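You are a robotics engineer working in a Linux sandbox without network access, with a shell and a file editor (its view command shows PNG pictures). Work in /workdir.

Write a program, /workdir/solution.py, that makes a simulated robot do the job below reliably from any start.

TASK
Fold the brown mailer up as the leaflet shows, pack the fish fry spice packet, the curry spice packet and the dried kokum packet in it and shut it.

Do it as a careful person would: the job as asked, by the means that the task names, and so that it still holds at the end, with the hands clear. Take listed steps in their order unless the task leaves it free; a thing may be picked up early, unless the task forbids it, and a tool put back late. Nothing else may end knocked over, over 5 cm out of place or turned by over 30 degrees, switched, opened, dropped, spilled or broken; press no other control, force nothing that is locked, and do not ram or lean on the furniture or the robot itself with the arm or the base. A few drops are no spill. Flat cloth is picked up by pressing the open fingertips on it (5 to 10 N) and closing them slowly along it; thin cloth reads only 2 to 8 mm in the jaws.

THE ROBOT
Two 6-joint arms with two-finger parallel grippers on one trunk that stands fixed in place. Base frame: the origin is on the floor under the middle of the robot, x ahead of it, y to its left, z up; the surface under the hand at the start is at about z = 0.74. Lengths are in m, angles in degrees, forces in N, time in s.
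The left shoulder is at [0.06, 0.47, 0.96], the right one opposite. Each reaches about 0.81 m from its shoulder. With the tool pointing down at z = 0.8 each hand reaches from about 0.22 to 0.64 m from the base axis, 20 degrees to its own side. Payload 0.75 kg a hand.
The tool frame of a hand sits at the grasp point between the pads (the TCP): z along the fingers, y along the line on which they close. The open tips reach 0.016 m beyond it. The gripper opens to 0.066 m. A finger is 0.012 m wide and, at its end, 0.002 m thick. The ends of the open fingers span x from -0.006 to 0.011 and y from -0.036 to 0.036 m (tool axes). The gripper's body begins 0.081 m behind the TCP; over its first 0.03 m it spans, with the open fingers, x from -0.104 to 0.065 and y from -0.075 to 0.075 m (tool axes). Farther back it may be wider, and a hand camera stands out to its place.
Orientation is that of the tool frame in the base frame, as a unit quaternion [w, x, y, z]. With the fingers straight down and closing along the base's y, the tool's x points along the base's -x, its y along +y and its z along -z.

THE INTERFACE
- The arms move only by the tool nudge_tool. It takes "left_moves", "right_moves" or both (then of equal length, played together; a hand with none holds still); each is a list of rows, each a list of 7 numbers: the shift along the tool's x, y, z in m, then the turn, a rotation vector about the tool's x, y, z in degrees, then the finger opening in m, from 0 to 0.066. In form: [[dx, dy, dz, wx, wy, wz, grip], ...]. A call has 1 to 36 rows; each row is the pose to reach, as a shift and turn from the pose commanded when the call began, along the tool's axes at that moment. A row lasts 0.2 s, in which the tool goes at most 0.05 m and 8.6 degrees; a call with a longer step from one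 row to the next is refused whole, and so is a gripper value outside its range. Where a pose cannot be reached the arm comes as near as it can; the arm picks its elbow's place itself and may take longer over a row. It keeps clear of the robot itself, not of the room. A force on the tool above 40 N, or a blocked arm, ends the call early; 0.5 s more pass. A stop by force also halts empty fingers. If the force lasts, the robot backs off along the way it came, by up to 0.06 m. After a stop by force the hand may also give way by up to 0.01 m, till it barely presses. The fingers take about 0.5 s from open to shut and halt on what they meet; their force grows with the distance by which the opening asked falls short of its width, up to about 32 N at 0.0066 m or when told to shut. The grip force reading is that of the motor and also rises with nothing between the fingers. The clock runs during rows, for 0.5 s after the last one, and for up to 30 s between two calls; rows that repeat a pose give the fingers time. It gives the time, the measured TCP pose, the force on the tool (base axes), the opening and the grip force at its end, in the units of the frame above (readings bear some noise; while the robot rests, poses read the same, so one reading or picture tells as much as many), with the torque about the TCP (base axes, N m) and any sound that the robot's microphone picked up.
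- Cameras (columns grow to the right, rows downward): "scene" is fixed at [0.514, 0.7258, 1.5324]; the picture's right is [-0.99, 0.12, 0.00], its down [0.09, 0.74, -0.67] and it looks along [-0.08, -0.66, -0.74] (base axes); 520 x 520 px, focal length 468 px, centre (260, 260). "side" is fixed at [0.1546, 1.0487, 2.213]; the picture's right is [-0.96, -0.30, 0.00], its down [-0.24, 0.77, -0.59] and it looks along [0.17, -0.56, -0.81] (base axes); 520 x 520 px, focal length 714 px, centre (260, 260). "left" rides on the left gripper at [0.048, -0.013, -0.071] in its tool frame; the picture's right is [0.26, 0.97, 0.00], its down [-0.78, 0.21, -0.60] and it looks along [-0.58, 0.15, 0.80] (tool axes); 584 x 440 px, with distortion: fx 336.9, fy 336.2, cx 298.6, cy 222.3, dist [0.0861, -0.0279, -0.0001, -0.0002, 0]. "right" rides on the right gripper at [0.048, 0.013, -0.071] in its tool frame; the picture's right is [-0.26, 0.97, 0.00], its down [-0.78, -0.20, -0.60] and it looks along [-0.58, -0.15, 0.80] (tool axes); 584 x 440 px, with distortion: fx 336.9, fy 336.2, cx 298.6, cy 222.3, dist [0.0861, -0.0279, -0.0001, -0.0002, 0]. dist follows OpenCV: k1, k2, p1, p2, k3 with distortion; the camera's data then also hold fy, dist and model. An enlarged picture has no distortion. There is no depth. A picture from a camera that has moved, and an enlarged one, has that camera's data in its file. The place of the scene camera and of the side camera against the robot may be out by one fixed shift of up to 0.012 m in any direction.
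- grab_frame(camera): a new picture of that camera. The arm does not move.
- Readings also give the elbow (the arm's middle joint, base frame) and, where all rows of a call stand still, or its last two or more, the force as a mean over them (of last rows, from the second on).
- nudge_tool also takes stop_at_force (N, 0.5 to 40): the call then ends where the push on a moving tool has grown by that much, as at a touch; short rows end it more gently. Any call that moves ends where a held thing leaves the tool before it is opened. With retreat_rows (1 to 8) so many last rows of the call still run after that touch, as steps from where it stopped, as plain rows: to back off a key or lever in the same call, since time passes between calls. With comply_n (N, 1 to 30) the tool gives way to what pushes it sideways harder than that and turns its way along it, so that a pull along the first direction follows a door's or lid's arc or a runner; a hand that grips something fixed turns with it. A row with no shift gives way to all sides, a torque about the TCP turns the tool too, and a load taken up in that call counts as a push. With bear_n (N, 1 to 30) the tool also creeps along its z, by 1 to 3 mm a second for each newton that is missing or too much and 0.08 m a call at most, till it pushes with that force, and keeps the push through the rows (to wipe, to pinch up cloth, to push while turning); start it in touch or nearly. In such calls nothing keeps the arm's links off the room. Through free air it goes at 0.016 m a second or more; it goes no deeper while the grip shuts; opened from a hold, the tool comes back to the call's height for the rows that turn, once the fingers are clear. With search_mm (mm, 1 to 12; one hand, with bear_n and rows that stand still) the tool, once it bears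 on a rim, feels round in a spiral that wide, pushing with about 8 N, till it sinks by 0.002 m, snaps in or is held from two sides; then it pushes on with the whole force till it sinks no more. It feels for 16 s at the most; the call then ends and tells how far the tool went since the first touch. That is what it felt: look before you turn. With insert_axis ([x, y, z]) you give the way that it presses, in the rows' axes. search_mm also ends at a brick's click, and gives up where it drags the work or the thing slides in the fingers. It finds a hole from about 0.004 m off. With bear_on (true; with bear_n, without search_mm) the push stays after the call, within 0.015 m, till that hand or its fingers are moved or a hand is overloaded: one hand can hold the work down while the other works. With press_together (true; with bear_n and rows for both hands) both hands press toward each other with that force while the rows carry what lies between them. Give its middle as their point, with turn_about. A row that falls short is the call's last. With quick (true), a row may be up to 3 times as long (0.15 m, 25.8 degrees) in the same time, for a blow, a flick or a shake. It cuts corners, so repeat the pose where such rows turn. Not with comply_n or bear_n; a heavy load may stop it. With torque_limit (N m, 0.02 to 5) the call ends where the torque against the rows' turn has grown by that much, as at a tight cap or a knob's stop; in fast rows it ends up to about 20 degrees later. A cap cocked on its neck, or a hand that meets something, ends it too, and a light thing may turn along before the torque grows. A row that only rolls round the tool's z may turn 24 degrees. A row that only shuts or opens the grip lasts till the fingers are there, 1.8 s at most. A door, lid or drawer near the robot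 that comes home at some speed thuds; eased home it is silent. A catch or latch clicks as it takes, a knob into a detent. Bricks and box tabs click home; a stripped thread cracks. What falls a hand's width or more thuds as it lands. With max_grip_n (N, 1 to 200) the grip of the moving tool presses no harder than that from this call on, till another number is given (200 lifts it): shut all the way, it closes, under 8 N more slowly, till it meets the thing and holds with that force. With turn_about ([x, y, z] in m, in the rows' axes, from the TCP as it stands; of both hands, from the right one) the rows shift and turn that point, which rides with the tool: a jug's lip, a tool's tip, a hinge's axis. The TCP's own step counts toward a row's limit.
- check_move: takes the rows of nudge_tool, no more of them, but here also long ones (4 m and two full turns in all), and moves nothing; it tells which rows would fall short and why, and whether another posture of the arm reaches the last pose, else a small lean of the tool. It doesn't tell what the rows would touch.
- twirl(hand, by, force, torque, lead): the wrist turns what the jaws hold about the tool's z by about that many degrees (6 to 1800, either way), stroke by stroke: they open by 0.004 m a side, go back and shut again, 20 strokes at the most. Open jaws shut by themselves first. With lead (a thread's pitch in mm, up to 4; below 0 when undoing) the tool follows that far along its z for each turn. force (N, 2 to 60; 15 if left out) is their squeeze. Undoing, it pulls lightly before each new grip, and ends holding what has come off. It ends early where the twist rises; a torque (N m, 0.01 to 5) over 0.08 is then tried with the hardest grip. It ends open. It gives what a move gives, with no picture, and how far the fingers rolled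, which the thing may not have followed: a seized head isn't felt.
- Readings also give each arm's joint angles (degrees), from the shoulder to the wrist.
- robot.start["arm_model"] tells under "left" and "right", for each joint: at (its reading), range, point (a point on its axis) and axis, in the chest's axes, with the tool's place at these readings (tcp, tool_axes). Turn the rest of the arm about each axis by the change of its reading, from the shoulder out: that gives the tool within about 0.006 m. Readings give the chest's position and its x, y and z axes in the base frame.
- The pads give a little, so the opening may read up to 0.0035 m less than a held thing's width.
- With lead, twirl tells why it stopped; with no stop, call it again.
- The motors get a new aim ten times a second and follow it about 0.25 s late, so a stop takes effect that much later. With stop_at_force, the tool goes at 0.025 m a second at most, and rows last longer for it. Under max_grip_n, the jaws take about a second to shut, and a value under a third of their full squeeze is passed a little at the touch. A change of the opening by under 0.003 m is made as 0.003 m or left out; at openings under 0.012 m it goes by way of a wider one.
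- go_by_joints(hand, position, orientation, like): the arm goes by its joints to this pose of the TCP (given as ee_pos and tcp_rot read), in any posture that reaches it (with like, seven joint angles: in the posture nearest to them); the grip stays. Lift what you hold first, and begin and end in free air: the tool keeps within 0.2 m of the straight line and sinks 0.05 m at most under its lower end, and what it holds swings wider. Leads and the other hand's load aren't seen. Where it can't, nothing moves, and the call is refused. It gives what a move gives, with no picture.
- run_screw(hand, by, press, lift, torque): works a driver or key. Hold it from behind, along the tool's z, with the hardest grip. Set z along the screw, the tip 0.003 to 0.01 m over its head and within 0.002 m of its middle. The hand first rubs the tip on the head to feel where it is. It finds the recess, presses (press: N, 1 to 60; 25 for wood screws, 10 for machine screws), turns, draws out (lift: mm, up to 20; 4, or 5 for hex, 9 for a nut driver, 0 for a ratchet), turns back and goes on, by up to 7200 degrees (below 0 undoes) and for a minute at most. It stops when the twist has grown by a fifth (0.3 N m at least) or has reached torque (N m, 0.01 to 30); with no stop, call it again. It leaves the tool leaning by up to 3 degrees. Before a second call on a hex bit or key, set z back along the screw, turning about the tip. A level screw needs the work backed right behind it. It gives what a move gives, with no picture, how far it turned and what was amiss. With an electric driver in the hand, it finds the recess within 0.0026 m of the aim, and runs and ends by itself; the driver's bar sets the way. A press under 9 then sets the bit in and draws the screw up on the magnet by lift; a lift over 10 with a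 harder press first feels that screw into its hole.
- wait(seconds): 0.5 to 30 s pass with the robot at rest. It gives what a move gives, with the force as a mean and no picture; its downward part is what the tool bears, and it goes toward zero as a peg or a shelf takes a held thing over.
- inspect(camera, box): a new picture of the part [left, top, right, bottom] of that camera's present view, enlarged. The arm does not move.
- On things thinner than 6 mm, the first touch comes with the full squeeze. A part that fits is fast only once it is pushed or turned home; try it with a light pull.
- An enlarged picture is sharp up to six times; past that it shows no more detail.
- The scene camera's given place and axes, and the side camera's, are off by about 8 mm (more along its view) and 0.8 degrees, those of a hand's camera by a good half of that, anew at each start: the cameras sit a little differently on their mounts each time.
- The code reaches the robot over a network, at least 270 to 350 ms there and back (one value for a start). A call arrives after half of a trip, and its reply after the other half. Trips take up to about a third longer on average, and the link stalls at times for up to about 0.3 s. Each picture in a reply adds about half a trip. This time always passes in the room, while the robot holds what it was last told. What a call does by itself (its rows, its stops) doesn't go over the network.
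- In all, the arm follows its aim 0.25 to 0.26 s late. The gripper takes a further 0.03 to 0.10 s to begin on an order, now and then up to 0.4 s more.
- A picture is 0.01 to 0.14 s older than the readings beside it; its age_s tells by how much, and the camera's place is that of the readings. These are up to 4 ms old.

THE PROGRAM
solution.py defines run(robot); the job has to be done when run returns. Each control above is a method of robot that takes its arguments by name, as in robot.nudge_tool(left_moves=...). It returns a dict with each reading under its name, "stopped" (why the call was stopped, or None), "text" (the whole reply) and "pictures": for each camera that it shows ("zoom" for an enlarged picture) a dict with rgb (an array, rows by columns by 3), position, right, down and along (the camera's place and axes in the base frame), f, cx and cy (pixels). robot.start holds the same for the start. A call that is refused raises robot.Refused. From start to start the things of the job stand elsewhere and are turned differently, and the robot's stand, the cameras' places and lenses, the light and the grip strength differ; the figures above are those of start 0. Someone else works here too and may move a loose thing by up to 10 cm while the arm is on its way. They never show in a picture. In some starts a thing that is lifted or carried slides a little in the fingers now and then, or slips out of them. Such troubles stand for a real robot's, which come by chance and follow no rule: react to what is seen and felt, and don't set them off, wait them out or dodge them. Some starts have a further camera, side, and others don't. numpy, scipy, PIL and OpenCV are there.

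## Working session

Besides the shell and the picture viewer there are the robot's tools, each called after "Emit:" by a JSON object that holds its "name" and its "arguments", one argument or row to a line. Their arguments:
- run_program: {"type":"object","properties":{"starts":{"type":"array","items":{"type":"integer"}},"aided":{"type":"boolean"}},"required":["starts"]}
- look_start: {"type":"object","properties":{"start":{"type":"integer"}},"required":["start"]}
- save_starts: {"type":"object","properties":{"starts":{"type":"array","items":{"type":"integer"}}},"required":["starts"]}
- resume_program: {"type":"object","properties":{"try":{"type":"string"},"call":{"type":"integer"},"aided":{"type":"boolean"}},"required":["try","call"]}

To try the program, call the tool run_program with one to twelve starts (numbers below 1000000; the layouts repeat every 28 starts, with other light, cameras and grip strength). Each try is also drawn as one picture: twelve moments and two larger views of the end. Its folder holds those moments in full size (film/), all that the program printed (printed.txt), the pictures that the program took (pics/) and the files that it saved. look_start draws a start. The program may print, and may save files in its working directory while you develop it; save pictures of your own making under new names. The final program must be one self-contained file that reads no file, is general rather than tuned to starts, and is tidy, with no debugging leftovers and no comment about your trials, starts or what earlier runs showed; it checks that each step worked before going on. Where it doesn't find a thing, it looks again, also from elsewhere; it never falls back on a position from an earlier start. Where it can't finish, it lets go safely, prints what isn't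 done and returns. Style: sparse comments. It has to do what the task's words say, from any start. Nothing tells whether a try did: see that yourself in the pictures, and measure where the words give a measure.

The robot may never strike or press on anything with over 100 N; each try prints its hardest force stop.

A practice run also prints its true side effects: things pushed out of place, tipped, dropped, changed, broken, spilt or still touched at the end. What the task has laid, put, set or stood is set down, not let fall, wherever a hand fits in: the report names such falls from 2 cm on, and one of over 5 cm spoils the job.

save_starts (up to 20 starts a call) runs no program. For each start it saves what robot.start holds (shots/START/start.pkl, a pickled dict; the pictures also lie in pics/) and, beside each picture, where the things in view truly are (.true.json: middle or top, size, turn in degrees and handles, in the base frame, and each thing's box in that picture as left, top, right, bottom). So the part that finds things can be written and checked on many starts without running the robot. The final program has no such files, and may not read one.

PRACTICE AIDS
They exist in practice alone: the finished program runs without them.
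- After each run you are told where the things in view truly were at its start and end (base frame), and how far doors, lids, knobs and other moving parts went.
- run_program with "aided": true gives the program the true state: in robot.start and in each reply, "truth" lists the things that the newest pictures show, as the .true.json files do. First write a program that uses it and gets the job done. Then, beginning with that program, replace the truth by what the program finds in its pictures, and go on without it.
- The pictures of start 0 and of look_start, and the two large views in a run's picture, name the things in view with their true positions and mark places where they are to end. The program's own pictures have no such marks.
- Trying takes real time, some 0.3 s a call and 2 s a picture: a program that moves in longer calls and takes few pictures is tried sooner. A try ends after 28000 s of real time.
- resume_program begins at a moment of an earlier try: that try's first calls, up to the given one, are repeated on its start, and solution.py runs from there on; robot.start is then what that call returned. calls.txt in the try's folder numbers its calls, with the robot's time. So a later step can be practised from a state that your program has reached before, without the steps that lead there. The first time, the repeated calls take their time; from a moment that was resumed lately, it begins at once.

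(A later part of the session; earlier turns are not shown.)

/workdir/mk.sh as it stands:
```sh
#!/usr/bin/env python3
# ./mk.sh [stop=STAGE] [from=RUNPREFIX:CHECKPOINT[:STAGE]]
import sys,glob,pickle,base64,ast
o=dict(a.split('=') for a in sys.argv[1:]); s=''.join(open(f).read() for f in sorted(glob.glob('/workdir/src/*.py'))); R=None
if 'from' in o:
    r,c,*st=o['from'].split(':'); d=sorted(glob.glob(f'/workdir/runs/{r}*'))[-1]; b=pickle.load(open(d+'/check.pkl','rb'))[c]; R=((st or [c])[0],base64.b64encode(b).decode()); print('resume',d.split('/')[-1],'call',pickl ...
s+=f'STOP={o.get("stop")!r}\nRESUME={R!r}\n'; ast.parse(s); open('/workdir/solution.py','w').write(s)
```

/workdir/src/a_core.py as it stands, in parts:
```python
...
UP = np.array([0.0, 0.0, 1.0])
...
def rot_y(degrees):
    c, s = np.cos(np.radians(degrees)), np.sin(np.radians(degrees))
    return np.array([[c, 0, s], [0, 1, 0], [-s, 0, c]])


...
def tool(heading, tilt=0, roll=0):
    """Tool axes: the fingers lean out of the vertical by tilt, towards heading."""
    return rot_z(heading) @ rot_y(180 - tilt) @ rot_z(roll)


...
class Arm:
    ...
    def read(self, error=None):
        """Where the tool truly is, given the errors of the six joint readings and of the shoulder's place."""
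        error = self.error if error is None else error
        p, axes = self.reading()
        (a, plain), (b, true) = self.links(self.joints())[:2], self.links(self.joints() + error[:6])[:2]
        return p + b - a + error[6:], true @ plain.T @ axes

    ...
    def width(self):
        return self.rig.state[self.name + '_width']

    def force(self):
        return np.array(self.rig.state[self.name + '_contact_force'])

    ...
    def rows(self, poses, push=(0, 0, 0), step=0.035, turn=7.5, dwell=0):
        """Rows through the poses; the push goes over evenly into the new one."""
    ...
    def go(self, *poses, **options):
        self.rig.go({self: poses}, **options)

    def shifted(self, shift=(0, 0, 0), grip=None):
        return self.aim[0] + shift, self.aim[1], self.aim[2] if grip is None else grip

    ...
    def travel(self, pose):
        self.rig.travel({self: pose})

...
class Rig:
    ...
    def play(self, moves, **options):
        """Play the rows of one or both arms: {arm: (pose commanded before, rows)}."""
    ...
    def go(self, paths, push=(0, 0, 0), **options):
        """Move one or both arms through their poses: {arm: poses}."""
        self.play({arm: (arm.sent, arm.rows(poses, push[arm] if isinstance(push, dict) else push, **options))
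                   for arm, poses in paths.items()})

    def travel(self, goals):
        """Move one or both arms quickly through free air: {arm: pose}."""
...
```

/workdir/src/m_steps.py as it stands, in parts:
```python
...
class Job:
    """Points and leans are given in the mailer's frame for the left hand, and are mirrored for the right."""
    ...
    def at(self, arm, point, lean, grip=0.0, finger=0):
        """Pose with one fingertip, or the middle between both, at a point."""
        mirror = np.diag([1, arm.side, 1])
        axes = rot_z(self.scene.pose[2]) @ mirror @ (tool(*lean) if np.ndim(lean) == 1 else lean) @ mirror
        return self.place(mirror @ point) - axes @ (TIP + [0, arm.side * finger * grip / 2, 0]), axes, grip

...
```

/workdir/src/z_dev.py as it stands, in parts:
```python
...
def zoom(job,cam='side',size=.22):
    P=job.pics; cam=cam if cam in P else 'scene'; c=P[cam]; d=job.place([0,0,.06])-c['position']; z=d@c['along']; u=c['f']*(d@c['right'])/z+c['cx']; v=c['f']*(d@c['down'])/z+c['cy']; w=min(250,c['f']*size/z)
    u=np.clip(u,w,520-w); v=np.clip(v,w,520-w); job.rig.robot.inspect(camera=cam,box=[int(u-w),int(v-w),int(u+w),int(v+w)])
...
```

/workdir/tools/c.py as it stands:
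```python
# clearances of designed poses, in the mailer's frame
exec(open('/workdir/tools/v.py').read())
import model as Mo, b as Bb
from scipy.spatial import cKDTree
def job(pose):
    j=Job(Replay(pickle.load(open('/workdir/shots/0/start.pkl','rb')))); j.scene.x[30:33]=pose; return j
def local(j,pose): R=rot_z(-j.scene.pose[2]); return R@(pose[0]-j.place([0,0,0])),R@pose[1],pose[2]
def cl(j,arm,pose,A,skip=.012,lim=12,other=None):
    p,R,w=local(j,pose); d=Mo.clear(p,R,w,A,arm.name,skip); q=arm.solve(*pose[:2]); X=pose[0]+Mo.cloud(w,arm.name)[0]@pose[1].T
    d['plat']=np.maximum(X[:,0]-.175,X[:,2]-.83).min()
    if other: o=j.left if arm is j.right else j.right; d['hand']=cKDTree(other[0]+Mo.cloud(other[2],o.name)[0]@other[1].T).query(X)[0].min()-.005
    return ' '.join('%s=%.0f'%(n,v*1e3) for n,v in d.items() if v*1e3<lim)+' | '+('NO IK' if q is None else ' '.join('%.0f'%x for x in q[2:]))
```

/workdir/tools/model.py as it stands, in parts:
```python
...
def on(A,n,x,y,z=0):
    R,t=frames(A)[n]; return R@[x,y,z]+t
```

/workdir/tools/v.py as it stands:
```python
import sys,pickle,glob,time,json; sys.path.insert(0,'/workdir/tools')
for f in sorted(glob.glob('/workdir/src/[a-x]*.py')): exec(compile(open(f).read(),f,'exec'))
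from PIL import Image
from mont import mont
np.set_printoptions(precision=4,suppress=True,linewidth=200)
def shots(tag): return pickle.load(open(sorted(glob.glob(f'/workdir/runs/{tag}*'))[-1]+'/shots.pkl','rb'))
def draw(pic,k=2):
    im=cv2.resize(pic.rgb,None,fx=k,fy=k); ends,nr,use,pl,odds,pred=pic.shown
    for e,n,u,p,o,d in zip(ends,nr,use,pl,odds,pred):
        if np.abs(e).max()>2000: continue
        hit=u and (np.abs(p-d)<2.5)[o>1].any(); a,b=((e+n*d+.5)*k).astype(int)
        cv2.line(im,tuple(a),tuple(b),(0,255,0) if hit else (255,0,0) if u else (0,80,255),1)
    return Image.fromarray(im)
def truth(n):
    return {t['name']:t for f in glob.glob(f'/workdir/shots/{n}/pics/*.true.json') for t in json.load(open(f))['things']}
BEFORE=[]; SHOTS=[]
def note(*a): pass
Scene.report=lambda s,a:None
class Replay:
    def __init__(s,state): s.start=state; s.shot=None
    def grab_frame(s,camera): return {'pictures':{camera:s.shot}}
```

Emit:
{"name": "resume_program", "arguments": {
  "try": "032_start23",
  "call": 156,
  "aided": true
}}

```text
start 23: the program ran to its end; ended at 316 s after 17 calls; force stops 0; side effects: spice mailer front is still touched; spice mailer left inner is still touched; picture: runs/041_start23/film.png
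truly, at the start (base frame, m): brown mailer middle [0.397, 0.313, 0.741], turned -111.0 degrees; fish fry spice packet middle [0.327, -0.259, 0.752], turned 6.0 degrees; brown mailer inside top [0.4, 0.312, 0.743], turned -111.0 degrees; curry spice packet middle [0.322, -0.164, 0.752], turned -1.0 degrees; dried kokum packet middle [0.317, -0.069, 0.752], turned 5.0 degrees; narrow parcel tray middle [0.322, -0.164, 0.745], turned 3.0 degrees; brown mailer right front ear middle [0.272, 0.23, 0.741], turned to -0.0 degrees (shut 90.0, open 0.0); brown mailer right outer wall middle [0.347, 0.183, 0.741], turned to -0.0 degrees (shut 90.0, open 0.0); brown mailer right inner wall middle [0.319, 0.109, 0.741], turned to 0.0 degrees (shut 90.0, open 0.0); brown mailer front wall middle [0.315, 0.345, 0.741], turned to -0.0 degrees (shut 90.0, open 0.0); brown mailer right wall top middle [0.332, 0.145, 0.741], turned to 0.0 degrees (shut 90.0, open 0.0); brown mailer right back ear middle [0.434, 0.168, 0.741], turned to 0.0 degrees (shut 90.0, open 0.0); brown mailer back wall middle [0.479, 0.282, 0.741], turned to -0.0 degrees (shut 90.0, open 0.0); brown mailer left front ear middle [0.359, 0.459, 0.741], turned to -0.0 degrees (shut 90.0, open 0.0); brown mailer right lid wing middle [0.516, 0.141, 0.741], turned to 0.0 degrees (shut 90.0, open 0.0); brown mailer left outer wall middle [0.446, 0.444, 0.741], turned to -0.0 degrees (shut 90.0, open 0.0)
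truly, at the end (base frame, m): brown mailer middle [0.398, 0.238, 0.741], turned -100.0 degrees; fish fry spice packet middle [0.323, -0.267, 0.752], turned 5.0 degrees; curry spice packet middle [0.32, -0.172, 0.752], turned -2.0 degrees; dried kokum packet middle [0.317, -0.077, 0.752], turned 4.0 degrees; brown mailer left front ear middle [0.388, 0.342, 0.776], turned to 89.8 degrees (shut 90.0, open 0.0); brown mailer left outer wall middle [0.416, 0.34, 0.778], turned to 89.4 degrees (shut 90.0, open 0.0); brown mailer left inner wall middle [0.413, 0.324, 0.785], turned to 110.8 degrees (shut 90.0, open 0.0); brown mailer left wall top middle [0.416, 0.338, 0.817], turned to 50.7 degrees (shut 90.0, open 0.0); brown mailer front wall middle [0.348, 0.247, 0.778], turned to 90.3 degrees (shut 90.0, open 0.0); brown mailer right front ear middle [0.325, 0.127, 0.776], turned to -3.4 degrees (shut 90.0, open 0.0); brown mailer back wall middle [0.455, 0.228, 0.778], turned to 79.6 degrees (shut 90.0, open 0.0); brown mailer right outer wall middle [0.373, 0.1, 0.742], turned to 0.2 degrees (shut 90.0, open 0.0); brown mailer left lid wing middle [0.516, 0.338, 0.848], turned to -2.7 degrees (shut 90.0, open 0.0); brown mailer right back ear middle [0.44, 0.107, 0.775], turned to -17.9 degrees (shut 90.0, open 0.0); brown mailer right wall top middle [0.366, 0.061, 0.742], turned to 0.7 degrees (shut 90.0, open 0.0); brown mailer lid middle [0.495, 0.221, 0.85], turned to -32.5 degrees (shut 90.0, open 0.0)
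truly, parts that move: brown mailer right front ear turns from 90 (shut) to 0 (open) degrees: -0 at the start, -3.4 to -0 on the way, -3.4 at the end; brown mailer right outer wall turns from 90 (shut) to 0 (open) degrees: -0 at the start, -0 to 0.2 on the way, 0.2 at the end; brown mailer right inner wall turns from 90 (shut) to 0 (open) degrees: 0 at the start, 0 to 0 on the way, 0 at the end; brown mailer front wall turns from 90 (shut) to 0 (open) degrees: -0 at the start, -0 to 91.1 on the way, 90.3 at the end; brown mailer right wall top turns from 90 (shut) to 0 (open) degrees: 0 at the start, 0 to 0.7 on the way, 0.7 at the end; brown mailer right back ear turns from 90 (shut) to 0 (open) degrees: 0 at the start, -17.9 to 0 on the way, -17.9 at the end; brown mailer back wall turns from 90 (shut) to 0 (open) degrees: -0 at the start, -0 to 80.9 on the way, 79.6 at the end; brown mailer left front ear turns from 90 (shut) to 0 (open) degrees: -0 at the start, -0 to 90.3 on the way, 89.8 at the end
```

```bash
cd /workdir && ./nt | sed 's/lwing.*//';  ./lg | grep -v '^##' | grep -i -E 'sound|click|heard|LEAN'
```

```text
== 041_start23
156 278s >> exp
159 5 [2. 1. .] F [-2. 2. 7.] w 1.7 | 398 239 -1 -10/0 back=79 front=90 lbe=90 lfe=90 lin=86 lout=90 ltop=45 
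160 9 [-4. -4. -5.] F [-1. 2. 4.] w 1.2 | 398 239 -1 -10/0 back=79 front=90 lbe=89 lfe=90 lin=93 lout=86 ltop=36 
161 13 [-4. -4. -4.] F [-1. 4. 11.] w .7 | 398 239 -1 -10/0 back=79 front=90 lbe=88 lfe=90 lin=86 lout=86 ltop=45 
162 16 [-4. -5. -5.] F [-3. 5. 15.] w 3.3 | 398 238 -1 -10/0 back=79 front=90 lbe=88 lfe=90 lin=79 lout=86 ltop=53 
163 19 [-4. -6. -5.] F [-3. 6. 23.] w 4.9 | 398 238 -1 -10/0 back=80 front=90 lbe=89 lfe=90 lin=77 lout=87 ltop=59 
165 waited | 398 238 -1 -10/0 back=80 front=90 lbe=89 lfe=90 lin=67 lout=87 ltop=64 
166 less [-3. 2. -7.] F [2. 3. -5.] w 8.3 | 398 238 0 -10/1 back=80 front=91 lbe=88 lfe=90 lin=101 lout=86 ltop=30 
167 released | 398 238 -1 -10/0 back=80 front=90 lbe=89 lfe=90 lin=75 lout=88 ltop=31 
168 back | 398 238 -1 -10/0 back=80 front=90 lbe=89 lfe=90 lin=111 lout=90 ltop=51 
169 16 | 398 238 -1 -10/0 back=80 front=90 lbe=90 lfe=90 lin=117 lout=90 ltop=52 
170 12 | 398 238 0 -10/0 back=80 front=90 lbe=90 lfe=90 lin=121 lout=90 ltop=55 
171 shut | 398 238 0 -10/0 back=80 front=90 lbe=90 lfe=90 lin=120 lout=90 ltop=59 
172 drag | 398 238 -1 -10/0 back=80 front=90 lbe=90 lfe=90 lin=119 lout=90 ltop=61 
173 40 | 398 238 -1 -10/0 back=80 front=90 lbe=89 lfe=90 lin=111 lout=89 ltop=51 
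173 316s >> end
```

```bash
cd /workdir && cat > src/x_exp.py <<'E'
def by_back_ear(self, back, ear, grip):
    return self.at(self.right, on({'back': back, 'lbe': ear}, 'lbe', 0.0765, 0.133), (min(-55, ear - 90) if ear > 25 else -65, 45, 0), grip)
Job.by_back_ear = by_back_ear
def exp(self):
    a, r = self.left, self.right
    def deep(z, g, y=0.1): return self.at(a, (-0.018, y, z), rot_y(-6) @ tool(-90, 0, -90), g)
    def rock(tilt, d=0.018, g=0.0):
        c, s = np.cos(np.radians(tilt)), np.sin(np.radians(tilt))
        w = max(0.0095, (0.0095 + d * s) / c - 0.092 * d)
        return self.at(a, (-0.018, 0.0952 + c * w / 2, 0.0755 - (d + 0.0095 * s) / c + s * w / 2), rot_y(-6) @ tool(-90, -tilt, -90), g)
    def m(t, a=a): self.mark('%s %s F %s w %.1f' % (t, ((a.read()[0] - a.aim[0]) * 1e3).round(), a.force().round(), a.width() * 1e3))
    a.go(a.shifted(grip=0.016), dwell=0.4)
    a.go(deep(0.045, 0.016))
    self.rig.play({a: (a.sent, a.rows([deep(0.045, 0)], dwell=1))}, max_grip_n=8); m('shut')
    r.go(r.shifted(), r.shifted(grip=0.04)); r.go(r.shifted(-0.06 * r.aim[1][:, 2])); m('free')
    p, axes, g = self.by_back_ear(81, -18, 0.05)
    r.travel((p - 0.06 * axes[:, 2], axes, g)); r.go((p, axes, g)); m('at ear', r)
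    r.go(self.by_back_ear(81, 0, 0.03), self.by_back_ear(81, 20, 0.012), self.by_back_ear(81, 35, 0), step=0.006, dwell=0.4); m('ear', r)
    for n in (6, 12, 16):
        r.go(self.by_back_ear(91, 35, 0), push=-UP * n, step=0.002, dwell=0.4); m(n, r)
    zoom(self)
    a.go(deep(0.035, 0), push=-UP * 14, step=0.002); m('drag')
    a.go(a.shifted(grip=0.016), dwell=0.4); m('open')
    a.go(rock(-4, g=0.016), step=0.01)
    self.rig.play({a: (a.sent, a.rows([rock(-4)], dwell=1))}, max_grip_n=200); m('shut')
    for t in (4, 10, 16, 22):
        a.go(rock(t), push=-UP * 5, turn=3, dwell=0.4); m(t)
    a.go(a.shifted(grip=0.04), dwell=0.6); self.mark('40')
Job.STAGES += (exp,)
E
./mk.sh; cat > /tmp/t.py <<'E'
exec(open('/workdir/tools/c.py').read())
j=job((0.398,0.239,-10)); r=j.right; l=j.left
lp=j.at(l, (-0.018, 0.1, .045), rot_y(-6) @ tool(-90, 0, -90), 0.008)
for b,e,g in ((81,-18,.05),(81,0,.03),(81,20,.012),(91,35,.003)):
    A=dict(back=b,lid=-32,front=85,rbe=e,rfe=-10,rwing=-10)
    print(b,e,cl(j,r,j.by_back_ear(b,e,g),A,skip=0,lim=16,other=lp))
E
python3 /tmp/t.py; ./mk.sh from=032:end:exp
```

```text
81 -18 rbe=11 | 67 -5 12 6
81 0 rbe=6 | 70 -9 11 11
81 20 rbe=1 | 71 -14 11 16
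91 35 rbe=-0 | 69 -44 18 56
resume 032_start23 call 156
```

```bash
cd /workdir; ls; wc -l src/*; cat src/x_exp.py; cat mk.sh
```

```text
lg
mk.sh
nt
old
pics
runs
shots
solution.py
src
start0
tools
view
  252 src/a_core.py
   52 src/b_model.py
  358 src/c_sight.py
  316 src/m_steps.py
   29 src/x_exp.py
   64 src/z_dev.py
 1071 total
def by_back_ear(self, back, ear, grip):
    return self.at(self.right, on({'back': back, 'lbe': ear}, 'lbe', 0.0765, 0.133), (min(-55, ear - 90) if ear > 25 else -65, 45, 0), grip)
Job.by_back_ear = by_back_ear
def exp(self):
    a, r = self.left, self.right
    def deep(z, g, y=0.1): return self.at(a, (-0.018, y, z), rot_y(-6) @ tool(-90, 0, -90), g)
    def rock(tilt, d=0.018, g=0.0):
        c, s = np.cos(np.radians(tilt)), np.sin(np.radians(tilt))
        w = max(0.0095, (0.0095 + d * s) / c - 0.092 * d)
        return self.at(a, (-0.018, 0.0952 + c * w / 2, 0.0755 - (d + 0.0095 * s) / c + s * w / 2), rot_y(-6) @ tool(-90, -tilt, -90), g)
    def m(t, a=a): self.mark('%s %s F %s w %.1f' % (t, ((a.read()[0] - a.aim[0]) * 1e3).round(), a.force().round(), a.width() * 1e3))
    a.go(a.shifted(grip=0.016), dwell=0.4)
    a.go(deep(0.045, 0.016))
    self.rig.play({a: (a.sent, a.rows([deep(0.045, 0)], dwell=1))}, max_grip_n=8); m('shut')
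    r.go(r.shifted(), r.shifted(grip=0.04)); r.go(r.shifted(-0.06 * r.aim[1][:, 2])); m('free')
    p, axes, g = self.by_back_ear(81, -18, 0.05)
    r.travel((p - 0.06 * axes[:, 2], axes, g)); r.go((p, axes, g)); m('at ear', r)
    r.go(self.by_back_ear(81, 0, 0.03), self.by_back_ear(81, 20, 0.012), self.by_back_ear(81, 35, 0), step=0.006, dwell=0.4); m('ear', r)
    for n in (6, 12, 16):
        r.go(self.by_back_ear(91, 35, 0), push=-UP * n, step=0.002, dwell=0.4); m(n, r)
    zoom(self)
    a.go(deep(0.035, 0), push=-UP * 14, step=0.002); m('drag')
    a.go(a.shifted(grip=0.016), dwell=0.4); m('open')
    a.go(rock(-4, g=0.016), step=0.01)
    self.rig.play({a: (a.sent, a.rows([rock(-4)], dwell=1))}, max_grip_n=200); m('shut')
    for t in (4, 10, 16, 22):
        a.go(rock(t), push=-UP * 5, turn=3, dwell=0.4); m(t)
    a.go(a.shifted(grip=0.04), dwell=0.6); self.mark('40')
Job.STAGES += (exp,)
#!/usr/bin/env python3
# ./mk.sh [stop=STAGE] [from=RUNPREFIX:CHECKPOINT[:STAGE]]
import sys,glob,pickle,base64,ast
o=dict(a.split('=') for a in sys.argv[1:]); s=''.join(open(f).read() for f in sorted(glob.glob('/workdir/src/*.py'))); R=None
if 'from' in o:
    r,c,*st=o['from'].split(':'); d=sorted(glob.glob(f'/workdir/runs/{r}*'))[-1]; b=pickle.load(open(d+'/check.pkl','rb'))[c]; R=((st or [c])[0],base64.b64encode(b).decode()); print('resume',d.split('/')[-1],'call',pickle.loads(b)['n'])
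s+=f'STOP={o.get("stop")!r}\nRESUME={R!r}\n'; ast.parse(s); open('/workdir/solution.py','w').write(s)
```

```bash
cd /workdir; cat src/a_core.py; cat src/b_model.py
```

```text
"""Folds a roll-end mailer, packs three packets into it and shuts it."""
import cv2
import numpy as np
from scipy.linalg import block_diag
from scipy.ndimage import gaussian_filter1d, minimum_filter1d
from scipy.spatial.transform import Rotation

TABLE = 0.74
OPEN = 0.066
TIP = np.array([0.0028, 0, 0.016])
UP = np.array([0.0, 0.0, 1.0])


class Trouble(Exception):
    """A step that could not be done."""


def rot(vector):
    return cv2.Rodrigues(np.asarray(vector, float))[0]


def rotvec(matrix):
    return Rotation.from_matrix(matrix).as_rotvec()


def rot_y(degrees):
    c, s = np.cos(np.radians(degrees)), np.sin(np.radians(degrees))
    return np.array([[c, 0, s], [0, 1, 0], [-s, 0, c]])


def rot_z(degrees):
    c, s = np.cos(np.radians(degrees)), np.sin(np.radians(degrees))
    return np.array([[c, -s, 0], [s, c, 0], [0, 0, 1]])


def tool(heading, tilt=0, roll=0):
    """Tool axes: the fingers lean out of the vertical by tilt, towards heading."""
    return rot_z(heading) @ rot_y(180 - tilt) @ rot_z(roll)


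def lowest(axes):
    """How far a fingertip's lowest corner lies under its middle."""
    return np.abs(axes[2, :2]) @ [0.0047, 0.002]


def between(a, b, step, turn):
    """Poses (position, axes, opening) after a, up to b, in even steps."""
    w = rotvec(a[1].T @ b[1])
    n = int(np.ceil(max(1, np.linalg.norm(b[0] - a[0]) / step, np.degrees(np.linalg.norm(w)) / turn)))
    return [(a[0] + (b[0] - a[0]) * t, a[1] @ rot(w * t), a[2] + (b[2] - a[2]) * t)
            for t in np.arange(1, n + 1) / n]


# ---------------------------------------------------------------- arms

class Arm:
    """One arm, with its sag, joint friction and softness allowed for."""

    UPPER, BEND, FORE, HAND = 0.30594, 11.31, 0.3, 0.1996
    LOW = np.array([-172, -100, 5, -172, 8, -172])
    HIGH = np.array([172, 68, 175, 172, 123, 172])
    STIFFNESS = np.array([1.1, 5.5, 4.3, 1.0, 1.0, 0.2])

    def __init__(self, rig, name):
        self.rig, self.name = rig, name
        self.side = 1 if name == 'left' else -1
        self.shoulder = np.array([0.06, 0.47 * self.side, 0.96])
        self.error = np.zeros(9)
        self.way = np.zeros(6)
        self.reset(min(OPEN, self.width()))

    def reset(self, grip):
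        self.sent, self.aim = (*self.reading(), grip), (*self.read(), grip)
        self.q = self.strained = self.joints()
        self.push, self.unsure = np.zeros(3), True

    def reading(self):
        w, x, y, z = self.rig.state[self.name + '_tcp_rot']
        return np.array(self.rig.state[self.name + '_ee_pos']), Rotation.from_quat([x, y, z, w]).as_matrix()

    def read(self, error=None):
        """Where the tool truly is, given the errors of the six joint readings and of the shoulder's place."""
        error = self.error if error is None else error
        p, axes = self.reading()
        (a, plain), (b, true) = self.links(self.joints())[:2], self.links(self.joints() + error[:6])[:2]
        return p + b - a + error[6:], true @ plain.T @ axes

    def tip(self, finger=0):
        """Where one fingertip, or the middle between both, truly is."""
        p, axes = self.read()
        return p + axes @ (TIP + [0, self.side * finger * self.width() / 2, 0])

    def joints(self):
        return np.delete(self.rig.state[self.name + '_joint angles'], 2)

    def width(self):
        return self.rig.state[self.name + '_width']

    def force(self):
        return np.array(self.rig.state[self.name + '_contact_force'])

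    def links(self, q):
        """Tool position and axes, and each joint's point and axis."""
        waist = rot_z(-self.side * q[0])
        upper = waist @ rot_y(q[1])
        fore = upper @ rot_y(q[2])
        rolled = fore @ rot_z(-self.side * q[3])
        axes = rolled @ rot_y(q[4]) @ rot_z(-self.side * q[5])
        elbow = self.shoulder + upper @ [0.06, 0, 0.3]
        wrist = elbow + fore[:, 2] * self.FORE
        points = np.array([self.shoulder, self.shoulder, elbow, wrist, wrist, wrist])
        spins = np.array([-self.side * UP, waist[:, 1], waist[:, 1], -self.side * fore[:, 2],
                          rolled[:, 1], -self.side * axes[:, 2]])
        return wrist + axes[:, 2] * self.HAND, axes, points, spins

    def solve(self, p, axes, slack=0):
        """Joint readings for a true tool pose, or None; the last joint may stay short by slack."""
        d = p - self.error[6:] - axes[:, 2] * self.HAND - self.shoulder
        span = np.linalg.norm(d)
        if not 0.12 < span < self.UPPER + self.FORE - 0.006:
            return None
        heading = np.degrees(np.arctan2(d[1], d[0]))
        slope = np.degrees(np.arccos(d[2] / span))
        upper, fore = (np.degrees(np.arccos((a * a + span * span - b * b) / (2 * a * span)))
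                       for a, b in ((self.UPPER, self.FORE), (self.FORE, self.UPPER)))
        lift = slope - upper - self.BEND
        m = (rot_z(heading) @ rot_y(slope + fore)).T @ axes
        a, b, c = np.degrees([np.arctan2(m[1, 2], m[0, 2]), np.arccos(np.clip(m[2, 2], -1, 1)),
                              np.arctan2(m[2, 1], -m[2, 0])])
        q = np.array([-self.side * heading, lift, slope + fore - lift, -self.side * a, b, -self.side * c])
        q -= self.error[:6]
        q[5] = np.clip(q[5], -170, 170) if abs(q[5]) < 170 + slack else q[5]
        return q if np.all((q > self.LOW) & (q < self.HIGH)) else None

    def nearest(self, p, axes):
        """Joint readings for a pose, with the tool leaning a little about its tip where that is needed to reach."""
        tip = p + axes @ TIP
        spin = np.cross(axes[:, 2], tip - self.shoulder)
        for lean in np.arange(0, 12, 0.5):
            leaning = rot(spin * np.radians(lean) / np.linalg.norm(spin)) @ axes
            q = self.solve(tip - leaning @ TIP, leaning, 9)
            if q is not None:
                if lean or abs(q[5]) == 170: say('LEAN', self.name, lean, q[5].round(), tip.round(2))  #dev
                return q
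        raise Trouble(f'the {self.name} hand cannot reach {p.round(2)}')

    def pointing(self, tip):
        """An easy pose with the shut fingers' tip at a point."""
        out = (tip - self.shoulder)[:2]
        axes = tool(np.degrees(np.arctan2(out[1], out[0])), np.interp(np.linalg.norm(out), (0.45, 0.72), (8, 40)))
        return tip - axes @ TIP, axes, 0.0

    def command(self, pose, push):
        """The pose to ask for so that the arm rests at pose and pushes with push."""
        q = self.nearest(*pose[:2])
        p, _, points, spins = self.links(q)
        lever = np.cross(spins, p - points)
        strained = q + lever @ push / self.STIFFNESS
        self.way = np.clip(self.way + (strained - self.strained) / 0.1, -1, 1)
        self.q, self.strained = q, strained
        elbow, wrist, hand = (np.hypot(*(x - self.shoulder)[:2]) for x in (points[2], points[3], p))
        load = 0.4 * elbow + 0.4 * wrist + 0.2 * hand
        sag = np.array([0, 3.35 * load, 1.35 * (0.7 * wrist + 0.3 * hand - elbow),
                        -1.5 * lever[3, 2], -lever[4, 2], 0])
        friction = np.array([0.15, 0.05 + 2 * load, 0.43, 0.18, 0.2, 0.18])
        return (*self.links(strained - sag + friction * self.way)[:2], pose[2])

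    def rows(self, poses, push=(0, 0, 0), step=0.035, turn=7.5, dwell=0):
        """Rows through the poses; the push goes over evenly into the new one."""
        path = [self.aim]
        for pose in poses:
            path += between(path[-1], pose, step, turn)
        quick = 3 if step > 0.05 else 1
        rows = [self.sent]
        for i, pose in enumerate(path[1:], 1):
            now = self.push + (np.array(push) - self.push) * i / (len(path) - 1)
            rows += between(rows[-1], self.command(pose, now), 0.049 * quick, 8.5 * quick)
        self.aim, self.sent, self.push = path[-1], rows[-1], np.array(push, float)
        return rows[1:] + rows[-1:] * round(dwell / 0.2)

    def go(self, *poses, **options):
        self.rig.go({self: poses}, **options)

    def shifted(self, shift=(0, 0, 0), grip=None):
        return self.aim[0] + shift, self.aim[1], self.aim[2] if grip is None else grip

    def route(self, pose):
        """Poses on the straight way in joint space to a pose."""
        goal = self.nearest(*pose[:2])
        n = int(np.abs(goal - self.q).max() / 17) + 1
        poses = []
        for t in np.arange(1, n + 1) / n:
            p, axes = self.links(self.q + (goal - self.q) * t + self.error[:6])[:2]
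            p += self.error[6:]
            p[2] = max(p[2], min(pose[0][2], self.aim[0][2]))
            poses.append((p, axes, pose[2]))
        return poses

    def travel(self, pose):
        self.rig.travel({self: pose})

    def jump(self, pose):
        """Go by joints, after which the commanded pose is known exactly."""
        p, axes, _ = self.command(pose, np.zeros(3))
        x, y, z, w = map(float, Rotation.from_matrix(axes).as_quat())
        self.rig.state = self.rig.robot.go_by_joints(
            hand=self.name, position=p.tolist(), orientation=[w, x, y, z], like=np.insert(self.q, 2, 0).tolist())
        self.sent, self.aim, self.push = (p, axes, self.aim[2]), (*pose[:2], self.aim[2]), np.zeros(3)
        self.unsure = False
        self.rig.log([self])  #dev


class Rig:
    """The robot's two arms and its latest readings."""

    def __init__(self, robot):
        self.robot, self.state = robot, robot.start
        self.left, self.right = Arm(self, 'left'), Arm(self, 'right')

    def play(self, moves, **options):
        """Play the rows of one or both arms: {arm: (pose commanded before, rows)}."""
        count = max(len(rows) for _, rows in moves.values())
        for first in range(0, count, 36):
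            call = {}
            for arm, (start, rows) in moves.items():
                rows = [start] + rows + rows[-1:] * (count - len(rows))
                p, axes, _ = rows[first]
                call[arm.name + '_moves'] = [
                    [*map(float, (*(axes.T @ (q - p)), *np.degrees(rotvec(axes.T @ r)), np.clip(grip, 0, OPEN)))]
                    for q, r, grip in rows[first + 1:first + 37]]
            self.state = self.robot.nudge_tool(**call, **options)
            self.log(moves)  #dev
            for arm in moves:
                arm.unsure |= any(key.startswith(arm.name + ' hand out of reach') for key in self.state)
            if self.state['stopped']:
                for arm in moves:
                    arm.reset(arm.aim[2])
                raise Trouble('a move was cut short')

    def go(self, paths, push=(0, 0, 0), **options):
        """Move one or both arms through their poses: {arm: poses}."""
        self.play({arm: (arm.sent, arm.rows(poses, push[arm] if isinstance(push, dict) else push, **options))
                   for arm, poses in paths.items()})

    def travel(self, goals):
        """Move one or both arms quickly through free air: {arm: pose}."""
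        self.play({arm: (arm.sent, arm.rows(arm.route(pose), step=0.09, turn=22, dwell=0.2))
                   for arm, pose in goals.items()}, quick=True)
        for arm in goals:
            if arm.unsure or np.linalg.norm(arm.read()[0] - arm.aim[0]) > 0.009:
                note('jump', arm.name, arm.unsure, ((arm.read()[0] - arm.aim[0]) * 1e3).round())  #dev
                arm.jump(arm.aim)


# ---------------------------------------------------------------- the mailer's shape

def die_cut():
    """Panels of the flat blank: parent, a point on the crease, its axis, outline.

    The frame's origin is the middle of the base; x runs from front to back, y to the left.
    """
    def rect(x0, x1, y0, y1):
        return [(x0, y0), (x1, y0), (x1, y1), (x0, y1)]

    panels = {
        'base': (None, None, None, rect(-0.0515, 0.0515, -0.103, 0.103)),
        'front': ('base', (-0.0515, 0), (0, 1), rect(-0.125, -0.0515, -0.1, 0.1)),
        'back': ('base', (0.0515, 0), (0, -1), rect(0.0515, 0.125, -0.1, 0.1)),
        'lid': ('back', (0.125, 0), (0, -1), rect(0.125, 0.224, -0.0924, 0.0924)),
        'tuck': ('lid', (0.224, 0), (0, -1), [(0.224, -0.088), (0.272, -0.088), (0.286, -0.082), (0.292, -0.068),
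                                              (0.292, 0.068), (0.286, 0.082), (0.272, 0.088), (0.224, 0.088)]),
    }
    ear = [(0.0545, 0.1), (0.1225, 0.1), (0.1225, 0.12), (0.105, 0.148), (0.0545, 0.148)]
    for n, s in (('l', 1), ('r', -1)):
        for name, parent, outline in (
                ('fe', 'front', [(-x, y) for x, y in ear]),
                ('be', 'back', ear),
                ('out', 'base', rect(-0.053, 0.053, 0.1032, 0.1763)),
                ('top', n + 'out', rect(-0.049, 0.049, 0.1763, 0.1833)),
                ('in', n + 'top', [(-0.049, 0.1833), (0.049, 0.1833), (0.0465, 0.2555), (-0.0465, 0.2555)]),
                ('wing', 'lid', [(0.127, 0.0924), (0.217, 0.0924), (0.194, 0.156), (0.17, 0.155), (0.143, 0.126)])):
            panels[n + name] = (parent, (0, s * outline[0][1]), (s, 0), [(x, s * y) for x, y in outline])
    return panels


PANELS = die_cut()
HALF = 0.0015


def frames(angles):
    """Turn and shift of each panel, for crease angles in degrees."""
    result = {'base': (np.eye(3), UP * HALF)}
    for name, (parent, point, axis, _) in PANELS.items():
        if parent:
            axes, shift = result[parent]
            turn, point = rot(np.radians(angles.get(name, 0)) * np.array([*axis, 0])), np.array([*point, 0])
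            result[name] = (axes @ turn, shift + axes @ (point - turn @ point))
    return result


def on(angles, name, x, y, z=0.0):
    """Where a point of the flat blank gets to."""
    axes, shift = frames(angles)[name]
    return axes @ [x, y, z] + shift
```

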